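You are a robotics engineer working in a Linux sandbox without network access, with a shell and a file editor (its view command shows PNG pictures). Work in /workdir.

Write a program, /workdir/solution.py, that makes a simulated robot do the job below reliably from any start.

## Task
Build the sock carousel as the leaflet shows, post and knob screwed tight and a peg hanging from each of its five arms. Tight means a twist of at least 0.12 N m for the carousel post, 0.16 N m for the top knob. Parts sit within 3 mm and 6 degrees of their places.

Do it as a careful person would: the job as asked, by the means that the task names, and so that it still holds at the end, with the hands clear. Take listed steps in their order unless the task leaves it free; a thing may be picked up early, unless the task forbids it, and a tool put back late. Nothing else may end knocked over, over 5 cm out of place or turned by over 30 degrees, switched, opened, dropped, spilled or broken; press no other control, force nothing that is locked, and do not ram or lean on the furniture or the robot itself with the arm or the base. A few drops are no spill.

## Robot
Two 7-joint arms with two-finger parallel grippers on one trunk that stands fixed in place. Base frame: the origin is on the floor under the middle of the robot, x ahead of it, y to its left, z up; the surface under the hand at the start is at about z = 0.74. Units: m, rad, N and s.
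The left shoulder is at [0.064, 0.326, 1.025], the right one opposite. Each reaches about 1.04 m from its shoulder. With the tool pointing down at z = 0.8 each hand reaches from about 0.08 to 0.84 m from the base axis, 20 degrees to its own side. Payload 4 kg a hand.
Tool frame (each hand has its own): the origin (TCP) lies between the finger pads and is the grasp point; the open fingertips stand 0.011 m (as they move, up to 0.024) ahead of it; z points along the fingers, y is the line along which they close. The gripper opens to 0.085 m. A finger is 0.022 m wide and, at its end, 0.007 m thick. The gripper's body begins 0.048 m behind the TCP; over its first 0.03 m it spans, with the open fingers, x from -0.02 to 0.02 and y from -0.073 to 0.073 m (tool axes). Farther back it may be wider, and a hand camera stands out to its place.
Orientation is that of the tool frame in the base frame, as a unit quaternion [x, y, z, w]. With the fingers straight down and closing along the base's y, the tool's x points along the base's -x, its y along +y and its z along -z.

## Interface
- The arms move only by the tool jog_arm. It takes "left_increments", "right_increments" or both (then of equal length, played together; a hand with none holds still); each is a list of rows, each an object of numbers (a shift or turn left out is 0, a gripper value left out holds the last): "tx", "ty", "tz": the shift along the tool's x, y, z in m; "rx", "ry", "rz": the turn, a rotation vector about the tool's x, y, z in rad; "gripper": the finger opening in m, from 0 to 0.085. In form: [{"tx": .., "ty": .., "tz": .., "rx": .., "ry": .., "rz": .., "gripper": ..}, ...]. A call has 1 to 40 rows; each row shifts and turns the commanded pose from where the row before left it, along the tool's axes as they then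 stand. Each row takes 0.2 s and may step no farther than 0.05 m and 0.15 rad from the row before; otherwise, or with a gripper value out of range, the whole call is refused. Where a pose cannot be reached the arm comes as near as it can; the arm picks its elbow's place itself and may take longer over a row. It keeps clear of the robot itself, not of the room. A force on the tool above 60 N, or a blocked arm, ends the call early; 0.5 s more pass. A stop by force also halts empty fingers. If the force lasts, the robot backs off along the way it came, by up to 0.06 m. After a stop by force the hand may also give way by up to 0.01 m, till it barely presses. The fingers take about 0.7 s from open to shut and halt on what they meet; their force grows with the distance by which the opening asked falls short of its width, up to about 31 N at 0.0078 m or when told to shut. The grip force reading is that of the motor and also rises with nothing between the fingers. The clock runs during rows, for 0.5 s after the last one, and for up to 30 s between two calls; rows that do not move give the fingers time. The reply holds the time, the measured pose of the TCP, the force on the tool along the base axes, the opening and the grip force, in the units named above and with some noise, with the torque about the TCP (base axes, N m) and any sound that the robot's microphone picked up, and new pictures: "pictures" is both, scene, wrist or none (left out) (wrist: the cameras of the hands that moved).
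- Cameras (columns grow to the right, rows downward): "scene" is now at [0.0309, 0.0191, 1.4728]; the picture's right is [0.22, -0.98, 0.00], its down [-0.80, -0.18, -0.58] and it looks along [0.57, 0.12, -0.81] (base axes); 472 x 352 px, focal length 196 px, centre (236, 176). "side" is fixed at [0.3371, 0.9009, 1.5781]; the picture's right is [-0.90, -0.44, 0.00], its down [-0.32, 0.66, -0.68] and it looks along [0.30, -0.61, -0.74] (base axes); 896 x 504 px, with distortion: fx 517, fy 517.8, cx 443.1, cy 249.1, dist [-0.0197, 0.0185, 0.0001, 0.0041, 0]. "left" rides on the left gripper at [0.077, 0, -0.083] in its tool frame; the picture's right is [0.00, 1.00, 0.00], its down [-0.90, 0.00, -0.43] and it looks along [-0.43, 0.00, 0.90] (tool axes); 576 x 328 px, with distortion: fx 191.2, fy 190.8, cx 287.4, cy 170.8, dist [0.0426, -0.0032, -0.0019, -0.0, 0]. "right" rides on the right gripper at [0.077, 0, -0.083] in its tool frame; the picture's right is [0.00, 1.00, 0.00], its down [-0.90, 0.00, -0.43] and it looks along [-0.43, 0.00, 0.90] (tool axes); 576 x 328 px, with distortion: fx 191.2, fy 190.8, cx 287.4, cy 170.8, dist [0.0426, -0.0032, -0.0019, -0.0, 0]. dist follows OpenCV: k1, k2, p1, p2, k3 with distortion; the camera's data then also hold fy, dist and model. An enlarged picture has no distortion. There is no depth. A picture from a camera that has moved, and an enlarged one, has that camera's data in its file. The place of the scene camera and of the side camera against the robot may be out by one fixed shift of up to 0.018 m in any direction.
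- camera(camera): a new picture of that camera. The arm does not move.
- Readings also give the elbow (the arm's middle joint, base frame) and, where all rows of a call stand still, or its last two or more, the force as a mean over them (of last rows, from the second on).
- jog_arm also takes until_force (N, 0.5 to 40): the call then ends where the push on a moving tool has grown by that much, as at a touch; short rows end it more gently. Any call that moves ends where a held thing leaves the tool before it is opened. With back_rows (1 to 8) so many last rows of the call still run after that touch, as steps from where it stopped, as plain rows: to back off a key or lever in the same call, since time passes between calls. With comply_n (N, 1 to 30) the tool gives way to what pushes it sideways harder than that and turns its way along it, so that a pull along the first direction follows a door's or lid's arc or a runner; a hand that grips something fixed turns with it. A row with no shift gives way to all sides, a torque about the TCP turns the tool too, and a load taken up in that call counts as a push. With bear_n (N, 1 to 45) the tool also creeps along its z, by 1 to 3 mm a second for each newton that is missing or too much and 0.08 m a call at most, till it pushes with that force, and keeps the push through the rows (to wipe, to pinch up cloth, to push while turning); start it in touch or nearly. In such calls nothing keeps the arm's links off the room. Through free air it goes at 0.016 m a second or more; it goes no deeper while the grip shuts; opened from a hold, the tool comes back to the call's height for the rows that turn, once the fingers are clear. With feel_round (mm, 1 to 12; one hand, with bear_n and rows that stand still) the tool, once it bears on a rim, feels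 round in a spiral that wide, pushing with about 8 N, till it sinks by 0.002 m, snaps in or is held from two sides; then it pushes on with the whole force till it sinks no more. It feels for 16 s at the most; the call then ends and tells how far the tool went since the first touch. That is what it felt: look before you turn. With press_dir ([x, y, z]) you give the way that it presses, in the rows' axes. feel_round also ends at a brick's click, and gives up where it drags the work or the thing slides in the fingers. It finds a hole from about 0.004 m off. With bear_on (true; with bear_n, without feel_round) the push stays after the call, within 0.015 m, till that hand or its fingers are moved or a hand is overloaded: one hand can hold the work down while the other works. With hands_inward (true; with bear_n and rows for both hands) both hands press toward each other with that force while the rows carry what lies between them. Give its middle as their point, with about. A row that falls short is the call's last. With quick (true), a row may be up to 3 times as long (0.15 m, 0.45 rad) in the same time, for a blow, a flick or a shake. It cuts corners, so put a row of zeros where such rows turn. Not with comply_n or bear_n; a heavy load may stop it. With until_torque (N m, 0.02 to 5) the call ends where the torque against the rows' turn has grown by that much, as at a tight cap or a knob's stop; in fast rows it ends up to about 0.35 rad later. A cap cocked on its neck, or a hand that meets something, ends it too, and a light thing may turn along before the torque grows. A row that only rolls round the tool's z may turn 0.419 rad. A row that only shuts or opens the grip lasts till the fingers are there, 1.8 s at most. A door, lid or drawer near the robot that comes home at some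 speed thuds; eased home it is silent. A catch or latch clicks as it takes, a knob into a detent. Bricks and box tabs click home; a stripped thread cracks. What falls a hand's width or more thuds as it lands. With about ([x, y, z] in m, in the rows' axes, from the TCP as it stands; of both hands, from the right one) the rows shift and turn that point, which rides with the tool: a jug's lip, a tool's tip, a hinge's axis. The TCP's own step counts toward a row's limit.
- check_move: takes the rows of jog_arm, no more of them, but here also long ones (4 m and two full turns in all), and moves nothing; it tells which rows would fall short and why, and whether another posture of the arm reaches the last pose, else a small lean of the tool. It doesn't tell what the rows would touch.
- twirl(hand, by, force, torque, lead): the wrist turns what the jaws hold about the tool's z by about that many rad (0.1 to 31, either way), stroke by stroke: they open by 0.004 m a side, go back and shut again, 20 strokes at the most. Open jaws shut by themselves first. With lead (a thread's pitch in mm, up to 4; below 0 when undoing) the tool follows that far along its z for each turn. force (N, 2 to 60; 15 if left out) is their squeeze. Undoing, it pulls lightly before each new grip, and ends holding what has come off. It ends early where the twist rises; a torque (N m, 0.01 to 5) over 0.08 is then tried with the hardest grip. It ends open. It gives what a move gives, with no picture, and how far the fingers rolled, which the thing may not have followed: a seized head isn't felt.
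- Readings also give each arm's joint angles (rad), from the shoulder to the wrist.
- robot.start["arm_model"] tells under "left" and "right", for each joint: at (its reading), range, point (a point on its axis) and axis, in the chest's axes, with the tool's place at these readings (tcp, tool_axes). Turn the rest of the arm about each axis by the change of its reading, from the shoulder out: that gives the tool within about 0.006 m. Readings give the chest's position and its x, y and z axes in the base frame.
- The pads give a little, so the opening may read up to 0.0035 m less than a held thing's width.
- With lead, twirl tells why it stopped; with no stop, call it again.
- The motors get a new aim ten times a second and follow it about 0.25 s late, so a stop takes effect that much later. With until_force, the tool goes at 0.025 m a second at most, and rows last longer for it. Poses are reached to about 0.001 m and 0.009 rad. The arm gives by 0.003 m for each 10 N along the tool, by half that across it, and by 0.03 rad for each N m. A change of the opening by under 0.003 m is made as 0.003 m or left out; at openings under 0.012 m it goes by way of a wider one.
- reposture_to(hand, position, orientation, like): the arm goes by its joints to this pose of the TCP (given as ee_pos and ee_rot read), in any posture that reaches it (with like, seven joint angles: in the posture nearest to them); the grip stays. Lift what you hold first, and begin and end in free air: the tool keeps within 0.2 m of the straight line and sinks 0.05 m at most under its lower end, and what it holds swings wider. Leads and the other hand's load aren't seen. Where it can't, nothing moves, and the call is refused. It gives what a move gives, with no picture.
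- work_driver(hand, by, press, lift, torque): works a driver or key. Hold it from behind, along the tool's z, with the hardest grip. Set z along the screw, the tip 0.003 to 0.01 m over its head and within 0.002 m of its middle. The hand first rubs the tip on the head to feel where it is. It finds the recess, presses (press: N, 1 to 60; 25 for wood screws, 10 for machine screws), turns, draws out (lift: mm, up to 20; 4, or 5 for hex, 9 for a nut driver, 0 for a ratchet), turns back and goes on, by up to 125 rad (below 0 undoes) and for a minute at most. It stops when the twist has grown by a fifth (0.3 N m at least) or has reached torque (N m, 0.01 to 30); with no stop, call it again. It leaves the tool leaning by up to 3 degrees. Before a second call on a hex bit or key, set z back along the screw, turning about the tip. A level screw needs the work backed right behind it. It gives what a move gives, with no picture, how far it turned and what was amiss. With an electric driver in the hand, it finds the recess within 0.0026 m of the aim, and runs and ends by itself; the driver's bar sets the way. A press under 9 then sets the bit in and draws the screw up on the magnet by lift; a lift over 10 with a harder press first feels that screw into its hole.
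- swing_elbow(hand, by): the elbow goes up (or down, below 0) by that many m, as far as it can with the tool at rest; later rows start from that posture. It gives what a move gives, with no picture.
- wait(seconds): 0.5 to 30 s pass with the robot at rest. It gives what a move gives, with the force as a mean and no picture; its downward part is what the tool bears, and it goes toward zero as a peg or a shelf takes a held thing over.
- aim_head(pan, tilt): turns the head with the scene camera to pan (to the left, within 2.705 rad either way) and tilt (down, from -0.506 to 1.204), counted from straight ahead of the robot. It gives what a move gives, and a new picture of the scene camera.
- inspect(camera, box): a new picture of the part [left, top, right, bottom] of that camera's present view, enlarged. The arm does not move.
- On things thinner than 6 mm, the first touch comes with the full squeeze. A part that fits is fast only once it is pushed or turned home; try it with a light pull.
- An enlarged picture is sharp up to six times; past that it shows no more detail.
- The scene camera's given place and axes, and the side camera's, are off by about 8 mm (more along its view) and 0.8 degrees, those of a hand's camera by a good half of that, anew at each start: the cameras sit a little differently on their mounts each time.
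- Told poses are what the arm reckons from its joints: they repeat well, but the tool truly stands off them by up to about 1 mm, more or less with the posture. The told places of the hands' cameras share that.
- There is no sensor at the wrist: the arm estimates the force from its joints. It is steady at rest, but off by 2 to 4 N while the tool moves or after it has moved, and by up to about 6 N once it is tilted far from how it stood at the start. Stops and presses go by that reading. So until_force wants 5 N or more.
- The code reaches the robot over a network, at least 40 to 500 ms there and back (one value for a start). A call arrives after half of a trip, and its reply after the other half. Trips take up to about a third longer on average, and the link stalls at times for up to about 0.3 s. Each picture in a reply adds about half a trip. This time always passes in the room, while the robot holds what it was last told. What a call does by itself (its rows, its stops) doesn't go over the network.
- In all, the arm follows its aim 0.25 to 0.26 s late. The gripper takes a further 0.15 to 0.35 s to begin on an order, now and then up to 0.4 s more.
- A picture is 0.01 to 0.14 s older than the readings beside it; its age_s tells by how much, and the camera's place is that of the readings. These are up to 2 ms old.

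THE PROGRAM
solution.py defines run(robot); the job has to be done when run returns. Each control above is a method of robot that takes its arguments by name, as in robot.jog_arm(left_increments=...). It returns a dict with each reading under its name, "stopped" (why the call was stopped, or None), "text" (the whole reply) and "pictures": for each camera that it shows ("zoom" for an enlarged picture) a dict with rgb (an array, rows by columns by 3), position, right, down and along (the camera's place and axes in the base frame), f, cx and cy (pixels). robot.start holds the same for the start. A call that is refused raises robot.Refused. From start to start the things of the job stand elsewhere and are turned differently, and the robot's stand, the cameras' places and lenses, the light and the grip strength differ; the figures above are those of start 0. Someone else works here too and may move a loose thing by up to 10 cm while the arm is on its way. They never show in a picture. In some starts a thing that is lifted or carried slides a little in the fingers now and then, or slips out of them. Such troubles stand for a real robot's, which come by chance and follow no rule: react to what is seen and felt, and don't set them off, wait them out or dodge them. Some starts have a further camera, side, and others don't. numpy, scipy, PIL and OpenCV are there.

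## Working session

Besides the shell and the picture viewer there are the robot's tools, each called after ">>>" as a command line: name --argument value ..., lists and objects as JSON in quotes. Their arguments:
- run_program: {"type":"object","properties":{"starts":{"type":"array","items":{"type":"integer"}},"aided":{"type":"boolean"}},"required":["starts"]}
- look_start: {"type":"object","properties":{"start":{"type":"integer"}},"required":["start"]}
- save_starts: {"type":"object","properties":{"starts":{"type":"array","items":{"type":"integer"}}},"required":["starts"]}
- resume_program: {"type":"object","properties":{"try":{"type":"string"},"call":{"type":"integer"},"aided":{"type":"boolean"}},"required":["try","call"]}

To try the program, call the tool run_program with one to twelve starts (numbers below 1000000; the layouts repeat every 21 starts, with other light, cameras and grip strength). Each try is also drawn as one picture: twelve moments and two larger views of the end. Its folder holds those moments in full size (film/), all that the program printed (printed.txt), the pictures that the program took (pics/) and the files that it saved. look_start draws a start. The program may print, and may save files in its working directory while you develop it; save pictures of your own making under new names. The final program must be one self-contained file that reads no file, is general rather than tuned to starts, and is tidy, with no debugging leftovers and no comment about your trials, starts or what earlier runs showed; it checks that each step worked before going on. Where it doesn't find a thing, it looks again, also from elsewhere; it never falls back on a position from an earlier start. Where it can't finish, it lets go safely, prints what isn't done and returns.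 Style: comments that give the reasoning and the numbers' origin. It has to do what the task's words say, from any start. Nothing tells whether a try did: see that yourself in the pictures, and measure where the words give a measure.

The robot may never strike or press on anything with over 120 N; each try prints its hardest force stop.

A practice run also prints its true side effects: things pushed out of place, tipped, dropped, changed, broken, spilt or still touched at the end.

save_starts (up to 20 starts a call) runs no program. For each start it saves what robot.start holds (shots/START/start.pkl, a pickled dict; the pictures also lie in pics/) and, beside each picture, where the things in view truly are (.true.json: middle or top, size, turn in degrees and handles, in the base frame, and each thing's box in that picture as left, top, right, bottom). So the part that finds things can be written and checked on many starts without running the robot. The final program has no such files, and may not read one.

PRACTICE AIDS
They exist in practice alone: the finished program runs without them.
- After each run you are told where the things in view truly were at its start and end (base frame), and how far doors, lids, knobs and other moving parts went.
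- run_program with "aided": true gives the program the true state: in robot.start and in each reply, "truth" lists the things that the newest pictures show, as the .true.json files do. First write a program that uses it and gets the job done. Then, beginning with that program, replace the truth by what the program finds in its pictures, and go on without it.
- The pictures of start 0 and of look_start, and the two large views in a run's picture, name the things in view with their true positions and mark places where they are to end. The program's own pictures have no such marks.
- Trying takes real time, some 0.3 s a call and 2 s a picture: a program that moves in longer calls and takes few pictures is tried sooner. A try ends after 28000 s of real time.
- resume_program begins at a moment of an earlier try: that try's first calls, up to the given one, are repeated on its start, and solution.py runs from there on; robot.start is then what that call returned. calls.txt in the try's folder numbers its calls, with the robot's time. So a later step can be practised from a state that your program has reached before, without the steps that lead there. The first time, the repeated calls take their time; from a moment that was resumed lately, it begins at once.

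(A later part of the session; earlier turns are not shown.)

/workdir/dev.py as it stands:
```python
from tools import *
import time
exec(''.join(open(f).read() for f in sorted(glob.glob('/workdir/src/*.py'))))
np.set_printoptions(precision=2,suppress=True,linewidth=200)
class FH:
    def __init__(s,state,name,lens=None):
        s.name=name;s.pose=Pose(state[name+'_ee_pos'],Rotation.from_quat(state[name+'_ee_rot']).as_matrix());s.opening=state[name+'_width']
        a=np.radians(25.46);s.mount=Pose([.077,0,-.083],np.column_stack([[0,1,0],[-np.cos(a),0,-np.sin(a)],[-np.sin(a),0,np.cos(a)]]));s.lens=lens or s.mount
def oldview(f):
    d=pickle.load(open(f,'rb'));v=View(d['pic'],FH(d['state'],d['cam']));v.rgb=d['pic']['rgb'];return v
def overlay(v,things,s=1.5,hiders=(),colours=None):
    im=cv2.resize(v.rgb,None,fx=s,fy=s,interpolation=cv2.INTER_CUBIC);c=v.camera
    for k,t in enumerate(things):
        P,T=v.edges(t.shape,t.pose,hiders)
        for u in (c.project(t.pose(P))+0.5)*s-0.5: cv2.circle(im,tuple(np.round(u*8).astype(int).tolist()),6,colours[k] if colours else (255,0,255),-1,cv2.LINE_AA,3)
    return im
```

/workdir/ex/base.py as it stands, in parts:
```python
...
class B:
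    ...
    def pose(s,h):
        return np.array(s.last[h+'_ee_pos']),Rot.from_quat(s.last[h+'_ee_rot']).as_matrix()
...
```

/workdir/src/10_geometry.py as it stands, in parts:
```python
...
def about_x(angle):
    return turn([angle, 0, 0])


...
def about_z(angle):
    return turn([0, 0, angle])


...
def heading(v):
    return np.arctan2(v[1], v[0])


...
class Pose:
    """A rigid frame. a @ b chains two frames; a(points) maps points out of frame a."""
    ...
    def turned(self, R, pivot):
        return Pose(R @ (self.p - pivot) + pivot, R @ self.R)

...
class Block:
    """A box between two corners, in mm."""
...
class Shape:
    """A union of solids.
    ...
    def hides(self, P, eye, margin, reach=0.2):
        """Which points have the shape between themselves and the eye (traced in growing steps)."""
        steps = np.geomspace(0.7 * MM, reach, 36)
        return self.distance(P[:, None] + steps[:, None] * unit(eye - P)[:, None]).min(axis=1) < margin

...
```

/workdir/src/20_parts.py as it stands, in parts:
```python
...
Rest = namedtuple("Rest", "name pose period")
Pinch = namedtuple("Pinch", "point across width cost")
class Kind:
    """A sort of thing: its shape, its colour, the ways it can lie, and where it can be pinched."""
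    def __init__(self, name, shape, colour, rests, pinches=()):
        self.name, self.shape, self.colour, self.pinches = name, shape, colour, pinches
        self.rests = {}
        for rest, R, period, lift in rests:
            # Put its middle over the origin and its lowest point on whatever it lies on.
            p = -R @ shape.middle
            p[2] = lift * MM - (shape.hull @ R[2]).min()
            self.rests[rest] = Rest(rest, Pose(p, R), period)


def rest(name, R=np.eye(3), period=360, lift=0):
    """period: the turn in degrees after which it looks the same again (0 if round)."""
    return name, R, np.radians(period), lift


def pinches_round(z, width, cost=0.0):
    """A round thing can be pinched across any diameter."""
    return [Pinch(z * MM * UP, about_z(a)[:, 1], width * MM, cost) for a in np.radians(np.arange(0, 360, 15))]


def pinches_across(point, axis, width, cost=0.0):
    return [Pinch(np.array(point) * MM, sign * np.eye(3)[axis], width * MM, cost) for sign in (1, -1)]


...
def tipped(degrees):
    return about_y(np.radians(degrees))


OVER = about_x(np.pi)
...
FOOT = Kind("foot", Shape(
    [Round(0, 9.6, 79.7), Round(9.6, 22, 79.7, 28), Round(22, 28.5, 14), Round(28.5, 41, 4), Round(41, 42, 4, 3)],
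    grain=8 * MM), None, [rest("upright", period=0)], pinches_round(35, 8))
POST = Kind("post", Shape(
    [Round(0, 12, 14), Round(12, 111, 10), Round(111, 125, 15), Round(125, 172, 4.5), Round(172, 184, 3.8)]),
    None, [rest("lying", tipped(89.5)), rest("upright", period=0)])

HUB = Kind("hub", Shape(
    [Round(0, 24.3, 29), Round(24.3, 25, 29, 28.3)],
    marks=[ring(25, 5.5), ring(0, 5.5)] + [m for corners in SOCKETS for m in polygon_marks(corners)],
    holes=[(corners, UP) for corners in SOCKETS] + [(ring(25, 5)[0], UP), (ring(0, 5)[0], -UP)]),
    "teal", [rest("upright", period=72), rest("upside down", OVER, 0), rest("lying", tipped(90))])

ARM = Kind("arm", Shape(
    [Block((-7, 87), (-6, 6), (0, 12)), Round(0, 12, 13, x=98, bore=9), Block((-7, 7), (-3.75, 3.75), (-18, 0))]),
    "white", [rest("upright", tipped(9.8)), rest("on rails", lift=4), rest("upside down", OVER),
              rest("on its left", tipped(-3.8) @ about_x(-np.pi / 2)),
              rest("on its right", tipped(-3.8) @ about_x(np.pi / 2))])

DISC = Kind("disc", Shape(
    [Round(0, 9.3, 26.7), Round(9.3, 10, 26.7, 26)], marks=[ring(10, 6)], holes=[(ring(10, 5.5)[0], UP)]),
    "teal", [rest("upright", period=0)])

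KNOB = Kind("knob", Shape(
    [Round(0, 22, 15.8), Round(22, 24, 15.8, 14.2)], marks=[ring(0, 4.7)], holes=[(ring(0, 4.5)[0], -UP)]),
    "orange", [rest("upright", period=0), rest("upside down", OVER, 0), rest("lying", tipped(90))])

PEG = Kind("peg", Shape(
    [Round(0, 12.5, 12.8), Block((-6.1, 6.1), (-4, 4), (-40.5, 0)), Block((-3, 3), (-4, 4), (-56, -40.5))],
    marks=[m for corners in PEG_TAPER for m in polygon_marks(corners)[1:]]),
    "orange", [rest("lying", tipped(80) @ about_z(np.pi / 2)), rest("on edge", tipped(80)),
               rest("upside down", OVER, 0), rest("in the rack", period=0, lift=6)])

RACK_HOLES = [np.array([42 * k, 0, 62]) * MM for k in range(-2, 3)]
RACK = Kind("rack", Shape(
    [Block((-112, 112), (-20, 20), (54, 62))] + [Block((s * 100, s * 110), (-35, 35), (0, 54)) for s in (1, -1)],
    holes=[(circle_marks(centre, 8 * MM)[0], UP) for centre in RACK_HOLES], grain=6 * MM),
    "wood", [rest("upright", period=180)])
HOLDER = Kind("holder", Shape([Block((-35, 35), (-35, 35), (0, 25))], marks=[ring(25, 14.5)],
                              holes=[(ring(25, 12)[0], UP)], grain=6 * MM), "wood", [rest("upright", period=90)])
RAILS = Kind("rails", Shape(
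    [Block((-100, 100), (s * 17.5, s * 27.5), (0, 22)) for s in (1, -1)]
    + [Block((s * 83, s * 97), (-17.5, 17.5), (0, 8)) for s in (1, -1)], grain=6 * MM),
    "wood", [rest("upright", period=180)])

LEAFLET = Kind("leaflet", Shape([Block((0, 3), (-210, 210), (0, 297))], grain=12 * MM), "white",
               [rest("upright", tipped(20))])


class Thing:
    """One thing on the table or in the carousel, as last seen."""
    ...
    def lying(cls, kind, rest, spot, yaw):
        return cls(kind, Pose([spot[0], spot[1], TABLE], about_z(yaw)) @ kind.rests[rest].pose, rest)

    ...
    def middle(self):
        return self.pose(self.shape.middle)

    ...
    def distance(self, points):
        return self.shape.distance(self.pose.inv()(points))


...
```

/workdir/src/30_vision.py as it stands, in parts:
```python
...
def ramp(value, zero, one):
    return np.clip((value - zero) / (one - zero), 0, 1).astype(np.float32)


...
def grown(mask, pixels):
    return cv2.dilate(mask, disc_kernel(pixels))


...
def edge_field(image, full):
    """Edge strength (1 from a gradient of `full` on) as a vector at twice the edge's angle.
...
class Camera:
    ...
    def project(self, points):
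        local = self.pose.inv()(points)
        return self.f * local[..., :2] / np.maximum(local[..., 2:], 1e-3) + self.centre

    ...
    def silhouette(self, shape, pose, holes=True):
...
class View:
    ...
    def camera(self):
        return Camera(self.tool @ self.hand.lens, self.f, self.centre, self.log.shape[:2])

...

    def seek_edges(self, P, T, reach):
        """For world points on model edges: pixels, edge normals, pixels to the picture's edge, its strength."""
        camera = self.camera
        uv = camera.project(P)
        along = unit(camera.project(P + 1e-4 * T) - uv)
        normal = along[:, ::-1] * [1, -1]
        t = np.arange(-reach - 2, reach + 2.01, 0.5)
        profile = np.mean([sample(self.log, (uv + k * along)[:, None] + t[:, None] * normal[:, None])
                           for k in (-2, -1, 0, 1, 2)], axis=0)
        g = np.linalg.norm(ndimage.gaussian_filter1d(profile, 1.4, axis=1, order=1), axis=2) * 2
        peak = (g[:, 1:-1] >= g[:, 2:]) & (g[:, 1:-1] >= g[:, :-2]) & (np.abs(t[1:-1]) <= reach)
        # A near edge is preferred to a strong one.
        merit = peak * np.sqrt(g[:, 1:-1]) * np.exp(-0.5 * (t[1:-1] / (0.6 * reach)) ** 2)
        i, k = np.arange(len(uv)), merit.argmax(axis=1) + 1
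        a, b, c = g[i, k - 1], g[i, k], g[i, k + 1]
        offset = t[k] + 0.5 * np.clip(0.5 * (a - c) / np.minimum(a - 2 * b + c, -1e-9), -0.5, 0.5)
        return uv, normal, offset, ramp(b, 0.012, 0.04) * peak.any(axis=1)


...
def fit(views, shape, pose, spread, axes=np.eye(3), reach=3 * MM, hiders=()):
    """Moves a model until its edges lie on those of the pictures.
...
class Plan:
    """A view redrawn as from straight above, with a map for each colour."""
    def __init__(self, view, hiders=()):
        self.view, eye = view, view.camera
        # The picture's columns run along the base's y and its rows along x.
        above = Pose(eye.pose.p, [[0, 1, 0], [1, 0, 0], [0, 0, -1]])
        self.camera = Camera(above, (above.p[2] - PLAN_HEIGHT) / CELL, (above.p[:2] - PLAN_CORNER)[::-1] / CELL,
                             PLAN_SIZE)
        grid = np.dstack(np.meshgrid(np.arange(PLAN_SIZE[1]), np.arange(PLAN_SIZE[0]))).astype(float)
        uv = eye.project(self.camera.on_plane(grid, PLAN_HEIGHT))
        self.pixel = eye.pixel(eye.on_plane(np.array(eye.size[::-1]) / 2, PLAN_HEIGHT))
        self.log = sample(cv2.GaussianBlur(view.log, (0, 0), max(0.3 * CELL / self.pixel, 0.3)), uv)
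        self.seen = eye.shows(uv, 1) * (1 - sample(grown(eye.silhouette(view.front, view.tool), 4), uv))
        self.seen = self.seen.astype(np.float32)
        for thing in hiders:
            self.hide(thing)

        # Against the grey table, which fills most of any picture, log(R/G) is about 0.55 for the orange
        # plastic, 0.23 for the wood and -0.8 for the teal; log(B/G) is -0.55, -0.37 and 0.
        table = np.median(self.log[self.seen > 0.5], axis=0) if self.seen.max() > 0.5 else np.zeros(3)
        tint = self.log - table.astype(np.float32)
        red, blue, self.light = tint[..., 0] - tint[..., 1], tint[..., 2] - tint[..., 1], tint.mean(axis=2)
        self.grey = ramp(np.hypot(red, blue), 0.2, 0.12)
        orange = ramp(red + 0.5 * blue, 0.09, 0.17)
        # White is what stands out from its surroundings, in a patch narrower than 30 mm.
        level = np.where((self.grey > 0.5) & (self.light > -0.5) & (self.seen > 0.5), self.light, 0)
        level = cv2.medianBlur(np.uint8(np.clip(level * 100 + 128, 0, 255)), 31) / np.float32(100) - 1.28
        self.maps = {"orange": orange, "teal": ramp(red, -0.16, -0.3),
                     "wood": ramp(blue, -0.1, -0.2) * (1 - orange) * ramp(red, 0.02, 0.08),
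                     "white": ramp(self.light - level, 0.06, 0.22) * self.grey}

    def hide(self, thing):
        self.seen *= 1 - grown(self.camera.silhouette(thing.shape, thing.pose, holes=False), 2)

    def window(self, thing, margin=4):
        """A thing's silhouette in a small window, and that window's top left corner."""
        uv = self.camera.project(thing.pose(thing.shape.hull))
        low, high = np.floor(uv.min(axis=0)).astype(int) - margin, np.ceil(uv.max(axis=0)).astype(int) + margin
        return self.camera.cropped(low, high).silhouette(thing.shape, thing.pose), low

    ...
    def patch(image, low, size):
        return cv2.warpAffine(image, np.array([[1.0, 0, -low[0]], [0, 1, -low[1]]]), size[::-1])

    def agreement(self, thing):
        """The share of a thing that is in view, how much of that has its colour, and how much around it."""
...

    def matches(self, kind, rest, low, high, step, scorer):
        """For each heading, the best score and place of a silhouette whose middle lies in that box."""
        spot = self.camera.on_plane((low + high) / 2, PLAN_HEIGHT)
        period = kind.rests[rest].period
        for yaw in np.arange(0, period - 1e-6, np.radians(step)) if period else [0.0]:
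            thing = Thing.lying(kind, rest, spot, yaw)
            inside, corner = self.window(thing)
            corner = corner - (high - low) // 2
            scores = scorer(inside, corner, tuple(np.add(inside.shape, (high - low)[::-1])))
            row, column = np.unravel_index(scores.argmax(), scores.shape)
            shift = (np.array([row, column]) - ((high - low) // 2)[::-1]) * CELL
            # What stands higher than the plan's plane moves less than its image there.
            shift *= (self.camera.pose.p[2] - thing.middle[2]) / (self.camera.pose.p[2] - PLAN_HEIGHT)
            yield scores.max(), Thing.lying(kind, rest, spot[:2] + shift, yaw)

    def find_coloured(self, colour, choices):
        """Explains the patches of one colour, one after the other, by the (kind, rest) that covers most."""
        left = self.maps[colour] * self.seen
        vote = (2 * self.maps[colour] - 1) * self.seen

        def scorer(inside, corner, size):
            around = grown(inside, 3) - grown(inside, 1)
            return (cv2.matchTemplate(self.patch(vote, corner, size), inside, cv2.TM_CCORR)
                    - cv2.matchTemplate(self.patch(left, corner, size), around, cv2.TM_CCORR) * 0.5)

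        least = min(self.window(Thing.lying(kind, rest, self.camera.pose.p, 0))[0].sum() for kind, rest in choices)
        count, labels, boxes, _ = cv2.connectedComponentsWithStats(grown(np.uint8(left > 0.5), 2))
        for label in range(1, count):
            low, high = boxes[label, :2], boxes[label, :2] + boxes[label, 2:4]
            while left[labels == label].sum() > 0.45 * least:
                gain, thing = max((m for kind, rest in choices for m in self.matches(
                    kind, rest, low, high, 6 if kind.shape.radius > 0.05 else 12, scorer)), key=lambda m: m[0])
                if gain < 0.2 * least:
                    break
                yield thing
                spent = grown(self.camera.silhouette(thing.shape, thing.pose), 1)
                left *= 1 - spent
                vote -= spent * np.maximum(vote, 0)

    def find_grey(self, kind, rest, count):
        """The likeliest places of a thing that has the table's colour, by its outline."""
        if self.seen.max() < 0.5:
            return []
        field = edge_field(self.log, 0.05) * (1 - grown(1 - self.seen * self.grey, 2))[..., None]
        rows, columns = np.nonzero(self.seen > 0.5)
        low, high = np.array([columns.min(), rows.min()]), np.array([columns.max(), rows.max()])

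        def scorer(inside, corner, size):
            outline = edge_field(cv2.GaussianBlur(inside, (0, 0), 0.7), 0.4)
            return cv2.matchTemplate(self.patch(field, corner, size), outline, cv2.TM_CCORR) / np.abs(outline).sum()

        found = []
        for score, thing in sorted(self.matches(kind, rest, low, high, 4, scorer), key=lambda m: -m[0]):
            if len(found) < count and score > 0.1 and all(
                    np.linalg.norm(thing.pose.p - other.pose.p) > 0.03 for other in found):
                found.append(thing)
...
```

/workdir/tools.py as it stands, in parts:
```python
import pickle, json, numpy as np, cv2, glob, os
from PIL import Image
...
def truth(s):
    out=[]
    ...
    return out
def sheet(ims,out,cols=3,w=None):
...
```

View /workdir/v/a.png

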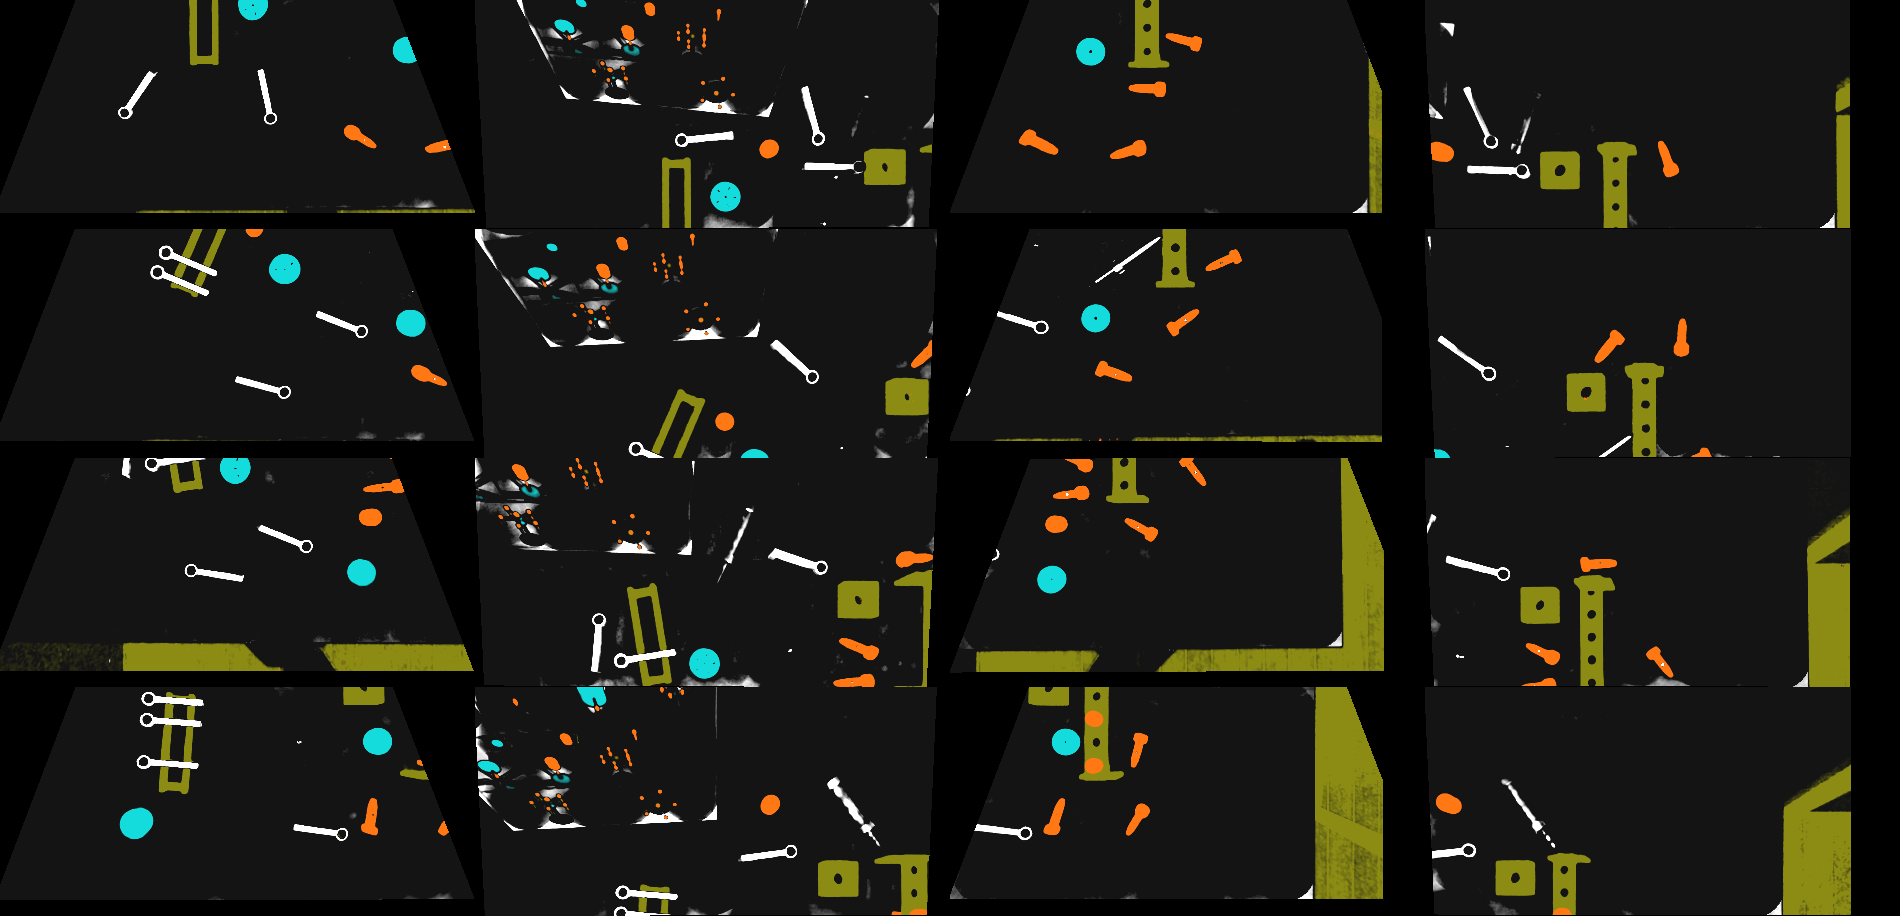

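```bash
cd /workdir; python - <<'E'
s=open('src/30_vision.py').read()
a=s.index("        # White is what stands out");b=s.index("    def hide(self, thing):")
s=s[:a]+'''        teal = ramp(red, -0.16, -0.3)
        # The hub's sockets are teal too, but far darker than its top.
        teal *= ramp(self.light - grown(np.where(teal > 0.5, self.light, -9), 6), -0.7, -0.4)
        # White is what stands out from the bare table around it.
        bare = self.grey * self.seen * (self.light > -0.55) + np.float32(1e-6)
        filled = cv2.blur(self.light * bare, (31, 31)) / cv2.blur(bare, (31, 31))
        filled = np.where(bare > 0.5, self.light, filled)
        level = cv2.medianBlur(np.uint8(np.clip(filled * 100 + 128, 0, 255)), 31) / np.float32(100) - 1.28
        self.maps = {"orange": orange, "teal": teal, "white": ramp(self.light - level, 0.06, 0.22) * self.grey,
                     "wood": ramp(blue, -0.1, -0.2) * (1 - orange) * ramp(red, 0.02, 0.08)}

'''+s[b:]
a=s.index("    def find_coloured");
s=s[:a]+'''    def find_coloured(self, colour, choices):
        """Explains the patches of one colour one after the other; yields the plausible readings of each."""
        left = self.maps[colour] * self.seen
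        vote = (2 * self.maps[colour] - 1) * self.seen

        def scorer(inside, corner, size):
            around = grown(inside, 3) - grown(inside, 1)
            return (cv2.matchTemplate(self.patch(vote, corner, size), inside, cv2.TM_CCORR)
                    - cv2.matchTemplate(self.patch(left, corner, size), around, cv2.TM_CCORR) * 0.5)

        areas = [self.window(Thing.lying(kind, rest, self.camera.pose.p, 0))[0].sum() for kind, rest in choices]
        count, labels, boxes, _ = cv2.connectedComponentsWithStats(grown(np.uint8(left > 0.5), 2))
        for label in range(1, count):
            low, high = boxes[label, :2], boxes[label, :2] + boxes[label, 2:4]
            # A patch far larger than the things themselves is the wooden floor.
            while 0.45 * min(areas) < left[labels == label].sum() < 6 * max(areas):
                readings = [max(self.matches(kind, rest, low, high, 6 if kind.shape.radius > 0.05 else 12, scorer),
                                key=lambda m: m[0]) for kind, rest in choices]
                best, thing = max(readings, key=lambda m: m[0])
                if best < 0.2 * min(areas):
                    break
                yield [t for gain, t in readings if gain > 0.7 * best and np.linalg.norm(t.middle - thing.middle) < 0.03]
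                spent = grown(self.camera.silhouette(thing.shape, thing.pose), 1)
                left *= 1 - spent
                vote -= spent * np.maximum(vote, 0)

    def extent(self):
        rows, columns = np.nonzero(self.seen > 0.5)
        return np.array([columns.min(), rows.min()]), np.array([columns.max(), rows.max()])

    def find_grey(self, kind, rest, count):
        """The likeliest places of a thing that has the table's colour, by its outline."""
        field = edge_field(self.log, 0.05) * (1 - grown(1 - self.seen * self.grey, 2))[..., None]

        def scorer(inside, corner, size):
            outline = edge_field(cv2.GaussianBlur(inside, (0, 0), 0.7), 0.4)
            return cv2.matchTemplate(self.patch(field, corner, size), outline, cv2.TM_CCORR) / np.abs(outline).sum()

        found = []
        for score, thing in sorted(self.matches(kind, rest, *self.extent(), 4, scorer), key=lambda m: -m[0]):
            if len(found) < count and score > 0.1 and all(
                    np.linalg.norm(thing.pose.p - other.pose.p) > 0.03 for other in found):
                found.append(thing)
        return found

    def find_leaflet(self):
        """The leaflet's lower hem: a long strip that is brighter than the table before and beside it."""
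        seen = 1 - grown(1 - self.seen, 2)
        slopes = np.dstack([np.clip(cv2.Scharr(self.light, cv2.CV_32F, dx, 1 - dx) / 32, -0.15, 0.15) * seen
                            for dx in (0, 1)])

        def scorer(inside, corner, size):
            rim = np.dstack([cv2.Scharr(cv2.GaussianBlur(inside, (0, 0), 1.5), cv2.CV_32F, dx, 1 - dx) / 32
                             for dx in (0, 1)])
            # Its top edge is no edge of the leaflet.
            rim[..., 0] = np.maximum(rim[..., 0], 0)
            return cv2.matchTemplate(self.patch(slopes, corner, size), rim, cv2.TM_CCORR)

        low, high = self.extent()
        for _ in range(2):
            score, hem = max((m for m in self.matches(HEM, "upright", low, high, 3, scorer)
                              if m[1].pose.R[0, 0] > 0.6), key=lambda m: m[0])
            low = self.camera.project(hem.middle).astype(int) - 15
            high = low + 30
        return Thing(LEAFLET, hem.pose, "upright", score)

'''
open('src/30_vision.py','w').write(s)
s=open('src/20_parts.py').read()
s=s.replace('''LEAFLET = Kind("leaflet", Shape([Block((0, 3), (-210, 210), (0, 297))], grain=12 * MM), "white",
               [rest("upright", tipped(20))])
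''','''LEAFLET, HEM = [Kind("leaflet", Shape([Block((0, 2), (-210, 210), (0, height))], grain=10 * MM), None,
                     [rest("upright", tipped(20))]) for height in (297, 60)]
''')
open('src/20_parts.py','w').write(s)
E
cat > ex/t2.py <<'E'
from dev import *
ims=[]
for s in range(12):
    out=[]
    for f in sorted(glob.glob(f'runs/007_start{s}/00[0-3]*.pkl')):
        v=oldview(f);t0=time.time();p=Plan(v);L=p.find_leaflet();out.append(round(L.score,1))
        if '001' in f:
            r=fit([v],L.shape,L.pose,(20,20,.1,.1,8,5),reach=15*MM);im=overlay(v,[L,Thing(LEAFLET,r.pose)],.8,colours=[(255,0,0),(0,0,255)]);ims.append(im);print(s,r.pose.p,np.degrees(np.arccos(r.pose.R[2,2])),np.degrees(heading(r.pose.R[:,0])),r.support,time.time()-t0,end=' ')
    print(out)
sheet(ims,'v/a.png',cols=4)
E
python ex/t2.py
```

```text
0 [0.76 0.45 0.75] 28.041708140118804 -0.6530887347680866 0.8976982235908508 2.846741199493408 [np.float32(7.9), np.float32(19.9), np.float32(6.2), np.float32(10.1)]
1 [0.84 0.35 0.75] 27.882318723749933 -6.027272341432819 0.8359979391098022 2.8954474925994873 [np.float32(21.6), np.float32(18.6), np.float32(4.3), np.float32(5.8)]
2 [0.77 0.41 0.74] 21.388506207390265 -5.202701691100268 0.5471022725105286 2.6046366691589355 [np.float32(8.6), np.float32(19.2), np.float32(6.7), np.float32(9.1)]
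3 [0.76 0.41 0.74] 19.93838528091082 0.11229371638841842 0.46533143520355225 2.236846446990967 [np.float32(7.2), np.float32(17.4), np.float32(6.6), np.float32(8.3)]
4 [0.91 0.45 0.75] 25.10309887060088 2.1223252139275623 0.9441176652908325 2.6857197284698486 [np.float32(22.7), np.float32(21.9), np.float32(20.2), np.float32(10.3)]
5 [0.83 0.38 0.75] 27.908865017967706 3.169012665186578 0.8488903045654297 2.6908977031707764 [np.float32(8.4), np.float32(22.5), np.float32(17.4), np.float32(12.0)]
6 [0.81 0.5  0.75] 29.008523921444688 -2.8042125209908746 0.9807232022285461 2.5840418338775635 [np.float32(8.3), np.float32(18.8), np.float32(7.2), np.float32(8.9)]
7 [0.88 0.24 0.75] 30.522841003704745 3.5873271982639503 0.9594936966896057 2.477187156677246 [np.float32(20.1), np.float32(23.5), np.float32(21.4), np.float32(6.2)]
8 [0.87 0.5  0.74] 23.540858295379824 -1.7863456844295722 0.930232584476471 2.387786388397217 [np.float32(21.9), np.float32(15.4), np.float32(20.8), np.float32(6.7)]
9 [0.83 0.37 0.75] 29.022025290175616 -4.159494502150903 0.895087480545044 2.400151491165161 [np.float32(18.1), np.float32(21.1), np.float32(5.6), np.float32(7.1)]
10 [0.86 0.35 0.74] 22.711713684884845 5.52159423880644 0.7650518417358398 2.3735618591308594 [np.float32(21.9), np.float32(23.2), np.float32(20.7), np.float32(5.2)]
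11 [0.78 0.46 0.74] 22.451543547990934 3.183399876640467 0.7879960536956787 2.42567777633667 [np.float32(8.0), np.float32(19.3), np.float32(7.9), np.float32(8.9)]
```

View /workdir/v/a.png

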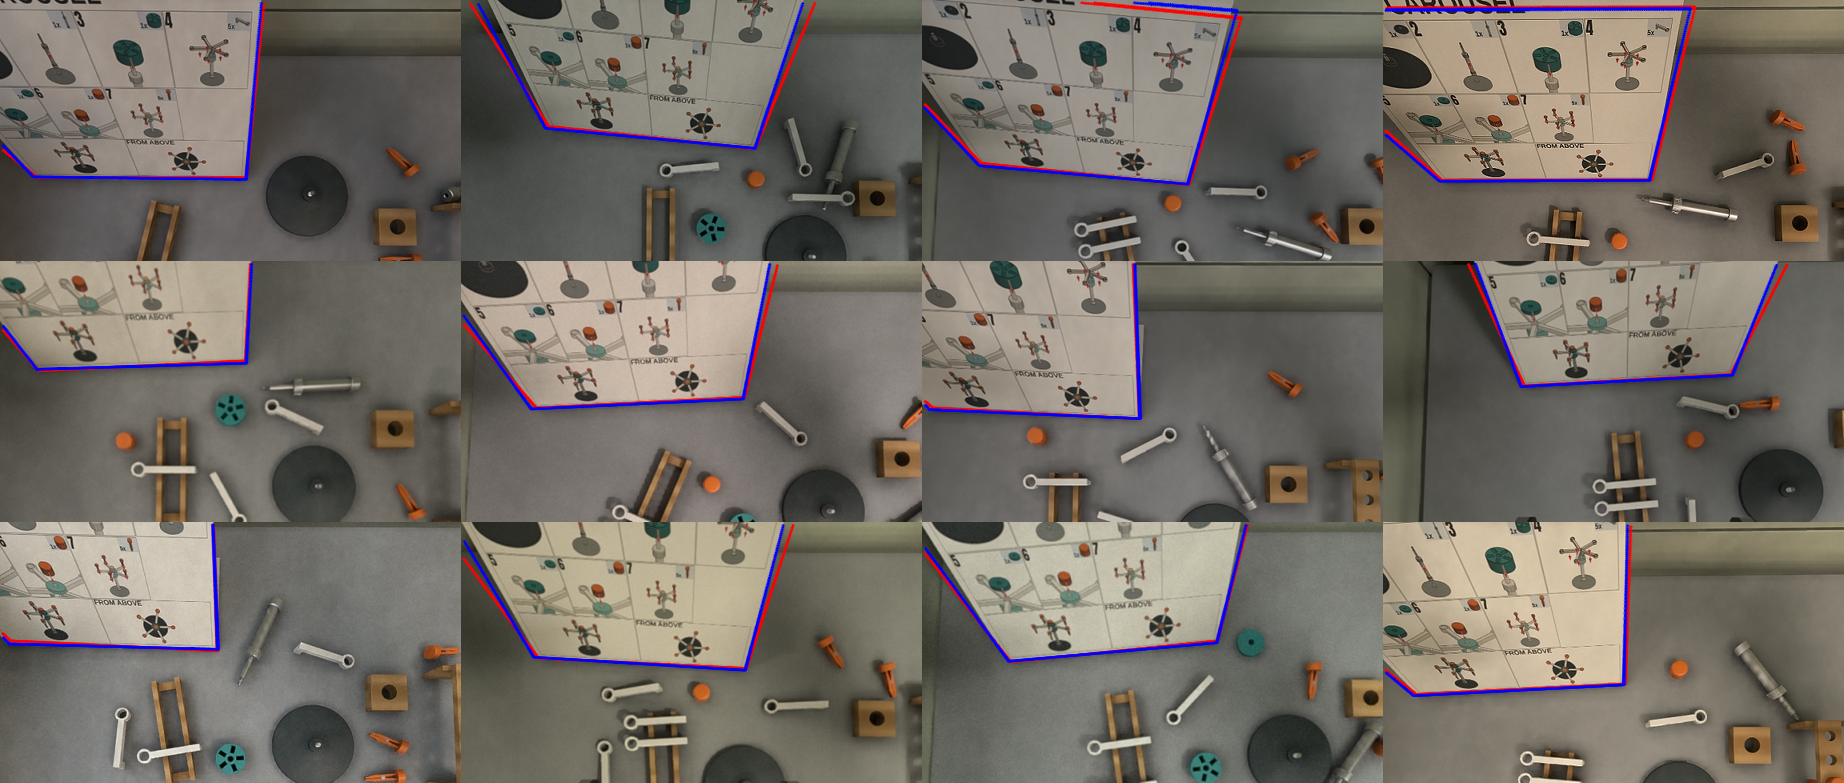

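```bash
cd /workdir; python - <<'E'
s=open('src/20_parts.py').read()
s=s.replace('[rest("upright", tipped(20))]) for height in (297, 60)]','[rest("upright", tipped(29.5))]) for height in (340, 60)]')
s=s.replace('''    None, [rest("lying", tipped(89.5)), rest("upright", period=0)])
''','''    None, [rest("upright", period=0), rest("lying", tipped(89.5))],
    # Its weight is centred 75 mm up the shaft.
    [p for z in (75, 62, 88, 48) for p in pinches_round(z, 20, abs(z - 75) / 30, 180)] + pinches_round(150, 9))
''')
s=s.replace('''def pinches_round(z, width, cost=0.0):
    """A round thing can be pinched across any diameter."""
    return [Pinch(z * MM * UP, about_z(a)[:, 1], width * MM, cost) for a in np.radians(np.arange(0, 360, 15))]
''','''def pinches_round(z, width, cost=0.0, step=15):
    """A round thing can be pinched across any diameter."""
    return [Pinch(z * MM * UP, about_z(a)[:, 1], width * MM, cost) for a in np.radians(np.arange(0, 360, step))]
''')
s=s.replace('''"teal", [rest("upright", period=72), rest("upside down", OVER, 0), rest("lying", tipped(90))])''','''"teal", [rest("upright", period=72), rest("lying", tipped(90)), rest("upside down", OVER, 0)],
    pinches_round(16, 58))''')
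s=s.replace('''    "white", [rest("upright", tipped(9.8)), rest("on rails", lift=4), rest("upside down", OVER),
              rest("on its left", tipped(-3.8) @ about_x(-np.pi / 2)),
              rest("on its right", tipped(-3.8) @ about_x(np.pi / 2))])
''','''    "white", [rest("upright", tipped(9.8)), rest("on rails", lift=4),
              rest("on its left", tipped(-3.8) @ about_x(-np.pi / 2)),
              rest("on its right", tipped(-3.8) @ about_x(np.pi / 2)), rest("upside down", OVER)],
    [p for x in (28, 36, 45, 56) for axis in (1, 2) for p in pinches_across((x, 0, 6), axis, 12, (x - 28) / 60)])
''')
s=s.replace('''    "teal", [rest("upright", period=0)])''','''    "teal", [rest("upright", period=0)], pinches_round(7, 53.4))''')
s=s.replace('''"orange", [rest("upright", period=0), rest("upside down", OVER, 0), rest("lying", tipped(90))])''','''"orange", [rest("upright", period=0), rest("lying", tipped(90)), rest("upside down", OVER, 0)],
    pinches_round(16, 32))''')
s=s.replace('''               rest("upside down", OVER, 0), rest("in the rack", period=0, lift=6)])''','''               rest("upside down", OVER, 0), rest("in the rack", period=0, lift=6)],
    pinches_round(7, 25.6, step=30))''')
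open('src/20_parts.py','w').write(s)
s=open('src/30_vision.py').read()
s=s.replace('''        low, high = self.extent()
        for _ in range(2):
            score, hem = max((m for m in self.matches(HEM, "upright", low, high, 3, scorer)
                              if m[1].pose.R[0, 0] > 0.6), key=lambda m: m[0])
''','''        low, high = self.extent()
        for _ in range(2):
            # It is set up to face the robot.
            score, hem = max(self.matches(HEM, "upright", low, high, np.radians(np.arange(-45, 46, 3)), scorer),
                             key=lambda m: m[0])
''')
s=s.replace('''    def matches(self, kind, rest, low, high, step, scorer):''','''    def matches(self, kind, rest, low, high, yaws, scorer):''')
s=s.replace('''        period = kind.rests[rest].period
        for yaw in np.arange(0, period - 1e-6, np.radians(step)) if period else [0.0]:
''','''        for yaw in yaws:
''')
s=s.replace('''max(self.matches(kind, rest, low, high, 6 if kind.shape.radius > 0.05 else 12, scorer),
                                key=lambda m: m[0]) for kind, rest in choices]''','''max(self.matches(kind, rest, low, high, kind.headings(rest), scorer), key=lambda m: m[0])
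                            for kind, rest in choices]''')
s=s.replace("sorted(self.matches(kind, rest, *self.extent(), 4, scorer), key=lambda m: -m[0])","sorted(self.matches(kind, rest, *self.extent(), kind.headings(rest), scorer),\n                                   key=lambda m: -m[0])")
open('src/30_vision.py','w').write(s)
s=open('src/20_parts.py').read()
s=s.replace('''            self.rests[rest] = Rest(rest, Pose(p, R), period)
''','''            self.rests[rest] = Rest(rest, Pose(p, R), period)

    def headings(self, rest):
        """The headings to try in a search: steps that move its ends by about 7 mm."""
        return np.arange(0, self.rests[rest].period + 1e-6, min(7 * MM / self.shape.radius, 0.2))
''')
open('src/20_parts.py','w').write(s)
E
cat > src/40_world.py <<'E'

# ---------------------------------------------------------------- what is where

FIXTURES = (RACK, HOLDER, RAILS)
USUAL_RESTS = {POST: ["lying"], PEG: ["lying", "on edge"]}


class World:
    """The leaflet's stand, the loose things on the table, and the carousel as far as it is built."""

    def __init__(self):
        self.stand, self.loose, self.built = [], [], []
        self.tumbled = set()  # kinds of which one was dropped, and may now lie any way up

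    def things(self, without=()):
        return [t for t in self.stand + self.loose + self.built if t not in without]

    def obstacles(self, without=()):
        return np.vstack([np.zeros((0, 3))] + [t.skin for t in self.things(without)])

    def lying(self, kind):
        return [t for t in self.loose if t.kind is kind]

    def mounted(self, kind):
        return [t for t in self.built if t.kind is kind]

    def find_leaflet(self, views):
        """The leaflet is the one tall obstacle, and its print must not be taken for parts."""
        found = []
        for view in views:
            hem = Plan(view).find_leaflet()
            seen = fit([view], hem.shape, hem.pose, (10, 10, 1, 0.1, 0.5, 4), reach=8 * MM)
            found.append((hem.score * seen.support, seen.pose))
        score, pose = max(found, key=lambda f: f[0])
        if score > 7:
            # It stands like a tent, so there is a second panel behind the ridge.
            self.stand = [Thing(LEAFLET, pose), Thing(LEAFLET, pose.turned(about_z(np.pi), pose([0, 0, 0.34])))]

    def find_foot(self, views):
        found = [self.measure(view, plan, thing) for view in views for plan in [Plan(view, self.stand)]
                 for thing in plan.find_grey(FOOT, "upright", 1)]
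        return max((t for t in found if t.score > 0.25), key=lambda t: t.score, default=None)

    def measure(self, view, plan, thing):
        """Fits a thing that rests on something, and scores how well the picture bears it out."""
        hiders = [t for t in self.stand + self.built + self.loose
                  if t.kind is not thing.kind and t.kind.colour in (None, "wood")
                  and np.linalg.norm(t.middle - thing.middle) < 0.25 and not self.same(t, thing)]
        # An arm may lie across another part, at another height and tilt than on the table.
        give = 2.0 if thing.kind is ARM else 0.5
        seen = fit([view], thing.shape, thing.pose, (4, 4, give, give, give, 5), hiders=hiders)
        thing = Thing(thing.kind, seen.pose, thing.rest)
        in_view, inside, around = plan.agreement(thing)
        if thing.kind.colour:
            thing.score = in_view * (inside - around) * (0.5 + 0.5 * seen.support)
        else:
            thing.score = in_view * seen.support
        # Two things cannot be in one place; and of two equal sightings the closer one counts.
        if any(t.distance(thing.skin).min() < -4 * MM for t in hiders):
            thing.score *= 0.7
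        thing.score -= 0.05 * plan.pixel / MM
        return thing

    @staticmethod
    def same(one, other):
        """Whether two sightings must be of one and the same thing."""
        if one.kind is other.kind and one.kind not in (ARM, PEG):
            return True
        alike = {one.kind.colour, other.kind.colour}
        return ((len(alike) == 1 or {one.kind, other.kind} == {ARM, POST})
                and (one.distance(other.skin) < 3 * MM).mean() + (other.distance(one.skin) < 3 * MM).mean() > 0.45)

    def note(self, thing):
        rivals = [t for t in self.loose if self.same(t, thing)]
        if thing.score > 0.3 and all(thing.score > t.score for t in rivals):
            self.loose = [t for t in self.loose if t not in rivals] + [thing]

    def rests(self, kind):
        if kind in self.tumbled:
            return [rest for rest in kind.rests if rest not in ("in the rack", "on rails")]
        return USUAL_RESTS.get(kind, ["upright"])

    def observe(self, view, held=(), colours=("wood", "teal", "orange", "white", None)):
        """Brings the loose things up to date with one picture."""
        plan = Plan(view, self.stand + self.built + list(held))
        if plan.seen.sum() < 500:
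            return
        for thing in [t for t in self.loose if t.kind.colour in colours]:
            if plan.agreement(thing)[0] > 0.6 and self.measure(view, plan, thing).score < 0.15:
                # Either it is gone or something hides it; any better sighting may now take its place.
                thing.score = 0.0
                if thing.kind.colour and plan.agreement(thing)[1] < 0.2 and not any(
                        view.hidden(thing, t) for t in self.lying(RACK)):
                    self.loose.remove(thing)
        for colour in colours:
            kinds = [k for k in FIXTURES + (HUB, DISC, KNOB, PEG, ARM, POST)
                     if k.colour == colour and (k in (ARM, PEG) or not self.mounted(k))]
            if colour == "orange":
                self.find_in_rack(view, plan)
            if kinds and colour:
                for readings in plan.find_coloured(colour, [(k, rest) for k in kinds for rest in self.rests(k)]):
                    readings += [Thing.lying(ARM, "on rails", t.middle, heading(t.pose.R[:, 0]))
                                 for t in readings if t.kind is ARM and t.rest == "upright"]
                    self.note(max((self.measure(view, plan, t) for t in readings), key=lambda t: t.score))
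            elif kinds:
                for thing in self.lying(ARM):
                    plan.hide(thing)
                for thing in plan.find_grey(POST, "lying", 3):
                    self.note(self.measure(view, plan, thing))

    def find_in_rack(self, view, plan):
        """A peg in the rack shows little more than its head, so each hole is looked at by itself."""
        for rack in self.lying(RACK):
            for hole in rack.pose(RACK_HOLES):
                head = Thing(PEG_HEAD, Pose(hole))
                in_view, inside, around = plan.agreement(head)
                if in_view > 0.5 and inside > 0.75:
                    head = self.measure(view, plan, head)
                    self.note(Thing(PEG, head.pose, "in the rack", head.score))
                    plan.hide(Thing(PEG, head.pose))

E
python - <<'E'
s=open('/workdir/src/20_parts.py').read()
s=s.replace('''RACK_HOLES =''','''PEG_HEAD = Kind("peg's head", Shape(PEG.shape.solids[:1]), "orange", [])

RACK_HOLES =''')
open('/workdir/src/20_parts.py','w').write(s)
s=open('/workdir/src/30_vision.py').read()
s=s.replace('''    def seek_edges(self''','''    def hidden(self, thing, behind):
        """Whether a good part of a thing lies behind another."""
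        back = behind.pose.inv()
        return behind.shape.hides(back(thing.skin), back(self.camera.pose.p), 0).mean() > 0.3

    def seek_edges(self''')
open('/workdir/src/30_vision.py','w').write(s)
E
cat > ex/t3.py <<'E'
from dev import *
import sys
NM={'iron foot':FOOT,'carousel hub':HUB,'carousel arm':ARM,'hanging peg':PEG,'locking disc':DISC,'carousel post':POST,'top knob':KNOB,'peg rack':RACK,'arm rest':RAILS}
def compare(w,s):
    out=[];left=list(w.loose+w.built)
    for t in truth(s):
        k=NM[t['name']];c=[(np.linalg.norm((o.middle-t['centre'])[:2]),o) for o in left if o.kind is k]
        d,o=min(c,key=lambda a:a[0]) if c else (9,None)
        if d>0.02: out.append(f'MISS {k.name} {t["centre"]}')
        else:
            left.remove(o)
            if d>0.012 or o.score<0.5 or abs(o.middle[2]-t['centre'][2])>0.005: out.append(f'{k.name} d={d*1e3:.0f} dz={(o.middle[2]-t["centre"][2])*1e3:.0f} s={o.score:.2f} {o.rest}')
    return out+[f'EXTRA {o.kind.name} {o.middle} {o.score:.2f}' for o in left if o.kind not in FIXTURES]+[' '.join(f'{o.kind.name}:{o.score:.2f}' for o in w.loose if o.kind in FIXTURES+(POST,))]
if __name__=='__main__':
  for s in map(int,sys.argv[1:]):
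    vs=[oldview(f) for f in sorted(glob.glob(f'runs/007_start{s}/00[0-3]*.pkl'))];t0=time.time()
    w=World();w.find_leaflet(vs[1::2]);f=w.find_foot(vs);w.built=[f] if f else [];t1=time.time()
    for v in vs: w.observe(v,colours=['wood'])
    for v in vs: w.observe(v,colours=['teal','orange','white',None])
    print(s,len(w.stand),'%.0f %.0f s'%(t1-t0,time.time()-t1),compare(w,s),flush=True)
    sheet([overlay(v,w.things(),1) for v in vs],f'v/s{s}.png',cols=4)
E
(python ex/t3.py 0 1 2 3 4 5 & python ex/t3.py 6 7 8 9 10 11; wait)
```

```text
0 2 2 15 s ['arm d=13 dz=-0 s=0.57 upright', 'peg d=13 dz=1 s=0.84 lying', 'arm d=3 dz=-12 s=0.44 upright', 'arm d=8 dz=-0 s=0.47 upright', 'post d=15 dz=-0 s=0.61 lying', 'rails:0.42 rack:0.53 holder:0.76 post:0.61']
6 2 2 15 s ['foot d=6 dz=0 s=0.48 upright', 'arm d=16 dz=-12 s=0.44 upright', 'rails:0.70 holder:0.79 rack:0.55 post:0.61']
1 2 2 11 s ['foot d=10 dz=-0 s=0.27 upright', 'MISS arm [0.72, 0.02, 0.757]', 'arm d=16 dz=0 s=0.38 upright', 'peg d=12 dz=1 s=0.74 lying', 'knob d=14 dz=0 s=0.70 upright', 'rack d=6 dz=0 s=0.45 upright', 'EXTRA arm [0.72 0.04 0.75] 0.65', 'rails:0.49 rack:0.45 holder:0.82 post:0.64']
7 2 2 13 s ['foot d=17 dz=-0 s=0.26 upright', 'arm d=13 dz=-0 s=0.62 upright', 'arm d=13 dz=0 s=0.82 on rails', 'arm d=14 dz=0 s=0.84 on rails', 'arm d=13 dz=-1 s=0.66 upright', 'post d=12 dz=-0 s=0.58 lying', 'rack d=4 dz=0 s=0.48 upright', 'rails:0.49 rack:0.48 holder:0.79 post:0.58']
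2 2 2 11 s ['foot d=10 dz=0 s=0.28 upright', 'MISS post [0.64, 0.022, 0.755]', 'rack d=3 dz=-0 s=0.50 upright', 'EXTRA arm [ 0.62 -0.02  0.75] 0.00', 'EXTRA post [1.02 0.09 0.75] 0.35', 'rails:0.56 rack:0.50 holder:0.81 post:0.35']
8 2 2 19 s ['foot d=11 dz=-0 s=0.43 upright', 'MISS post [0.87, 0.212, 0.755]', 'EXTRA post [0.29 0.19 0.75] 0.52', 'rails:0.74 holder:0.70 rack:0.62 post:0.52']
3 2 2 11 s ['foot d=8 dz=0 s=0.46 upright', 'arm d=4 dz=-12 s=0.61 upright', 'peg d=14 dz=1 s=0.75 lying', 'arm d=4 dz=-12 s=0.66 upright', 'arm d=4 dz=0 s=0.41 upright', 'arm d=3 dz=-12 s=0.69 upright', 'arm d=15 dz=0 s=0.65 upright', 'MISS post [0.701, 0.121, 0.755]', 'rack d=13 dz=-0 s=0.39 upright', 'EXTRA post [1.03 0.08 0.75] 0.42', 'rack:0.39 holder:0.80 post:0.42']
9 2 2 11 s ['foot d=1 dz=-0 s=0.44 upright', 'post d=7 dz=-0 s=0.47 lying', 'rails d=4 dz=-0 s=0.47 upright', 'rails:0.47 rack:0.50 holder:0.80 post:0.47']
4 2 2 18 s ['foot d=14 dz=0 s=0.30 upright', 'arm d=7 dz=12 s=0.72 on rails', 'MISS post [0.854, 0.119, 0.755]', 'EXTRA post [ 0.29 -0.09  0.75] 0.50', 'EXTRA arm [0.86 0.1  0.75] 0.45', 'rails:0.68 rack:0.69 holder:0.74 post:0.50']
10 2 2 13 s ['foot d=2 dz=-0 s=0.32 upright', 'arm d=12 dz=-0 s=0.00 upright', 'arm d=14 dz=0 s=0.00 upright', 'rails:0.56 rack:0.71 holder:0.79 post:0.51']
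5 2 2 10 s ['foot d=14 dz=0 s=0.29 upright', 'arm d=8 dz=-12 s=0.70 upright', 'peg d=13 dz=1 s=0.65 lying', 'arm d=5 dz=-0 s=0.45 upright', 'peg d=14 dz=1 s=0.79 lying', 'peg d=13 dz=1 s=0.78 lying', 'disc d=13 dz=0 s=0.89 upright', 'post d=20 dz=-0 s=0.65 lying', 'rack d=11 dz=0 s=0.50 upright', 'rails:0.43 rack:0.50 holder:0.86 post:0.65']
11 2 2 14 s ['foot d=5 dz=0 s=0.31 upright', 'arm d=3 dz=-12 s=0.68 upright', 'arm d=3 dz=-0 s=0.45 upright', 'peg d=3 dz=0 s=0.48 in the rack', 'arm d=1 dz=-12 s=0.69 upright', 'arm d=2 dz=-12 s=0.72 upright', 'MISS post [0.793, -0.029, 0.755]', 'rack d=3 dz=-0 s=0.36 upright', 'EXTRA post [ 1.02 -0.08  0.75] 0.40', 'EXTRA arm [ 0.81 -0.01  0.75] 0.31', 'holder:0.75 rack:0.36 post:0.40']
```

```bash
cd /workdir; python -c "
from tools import *
sheet(['v/s2.png','v/s4.png','v/s8.png','v/s11.png'],'v/a.png',cols=1,w=2000)"
```

```text
(no output)
```

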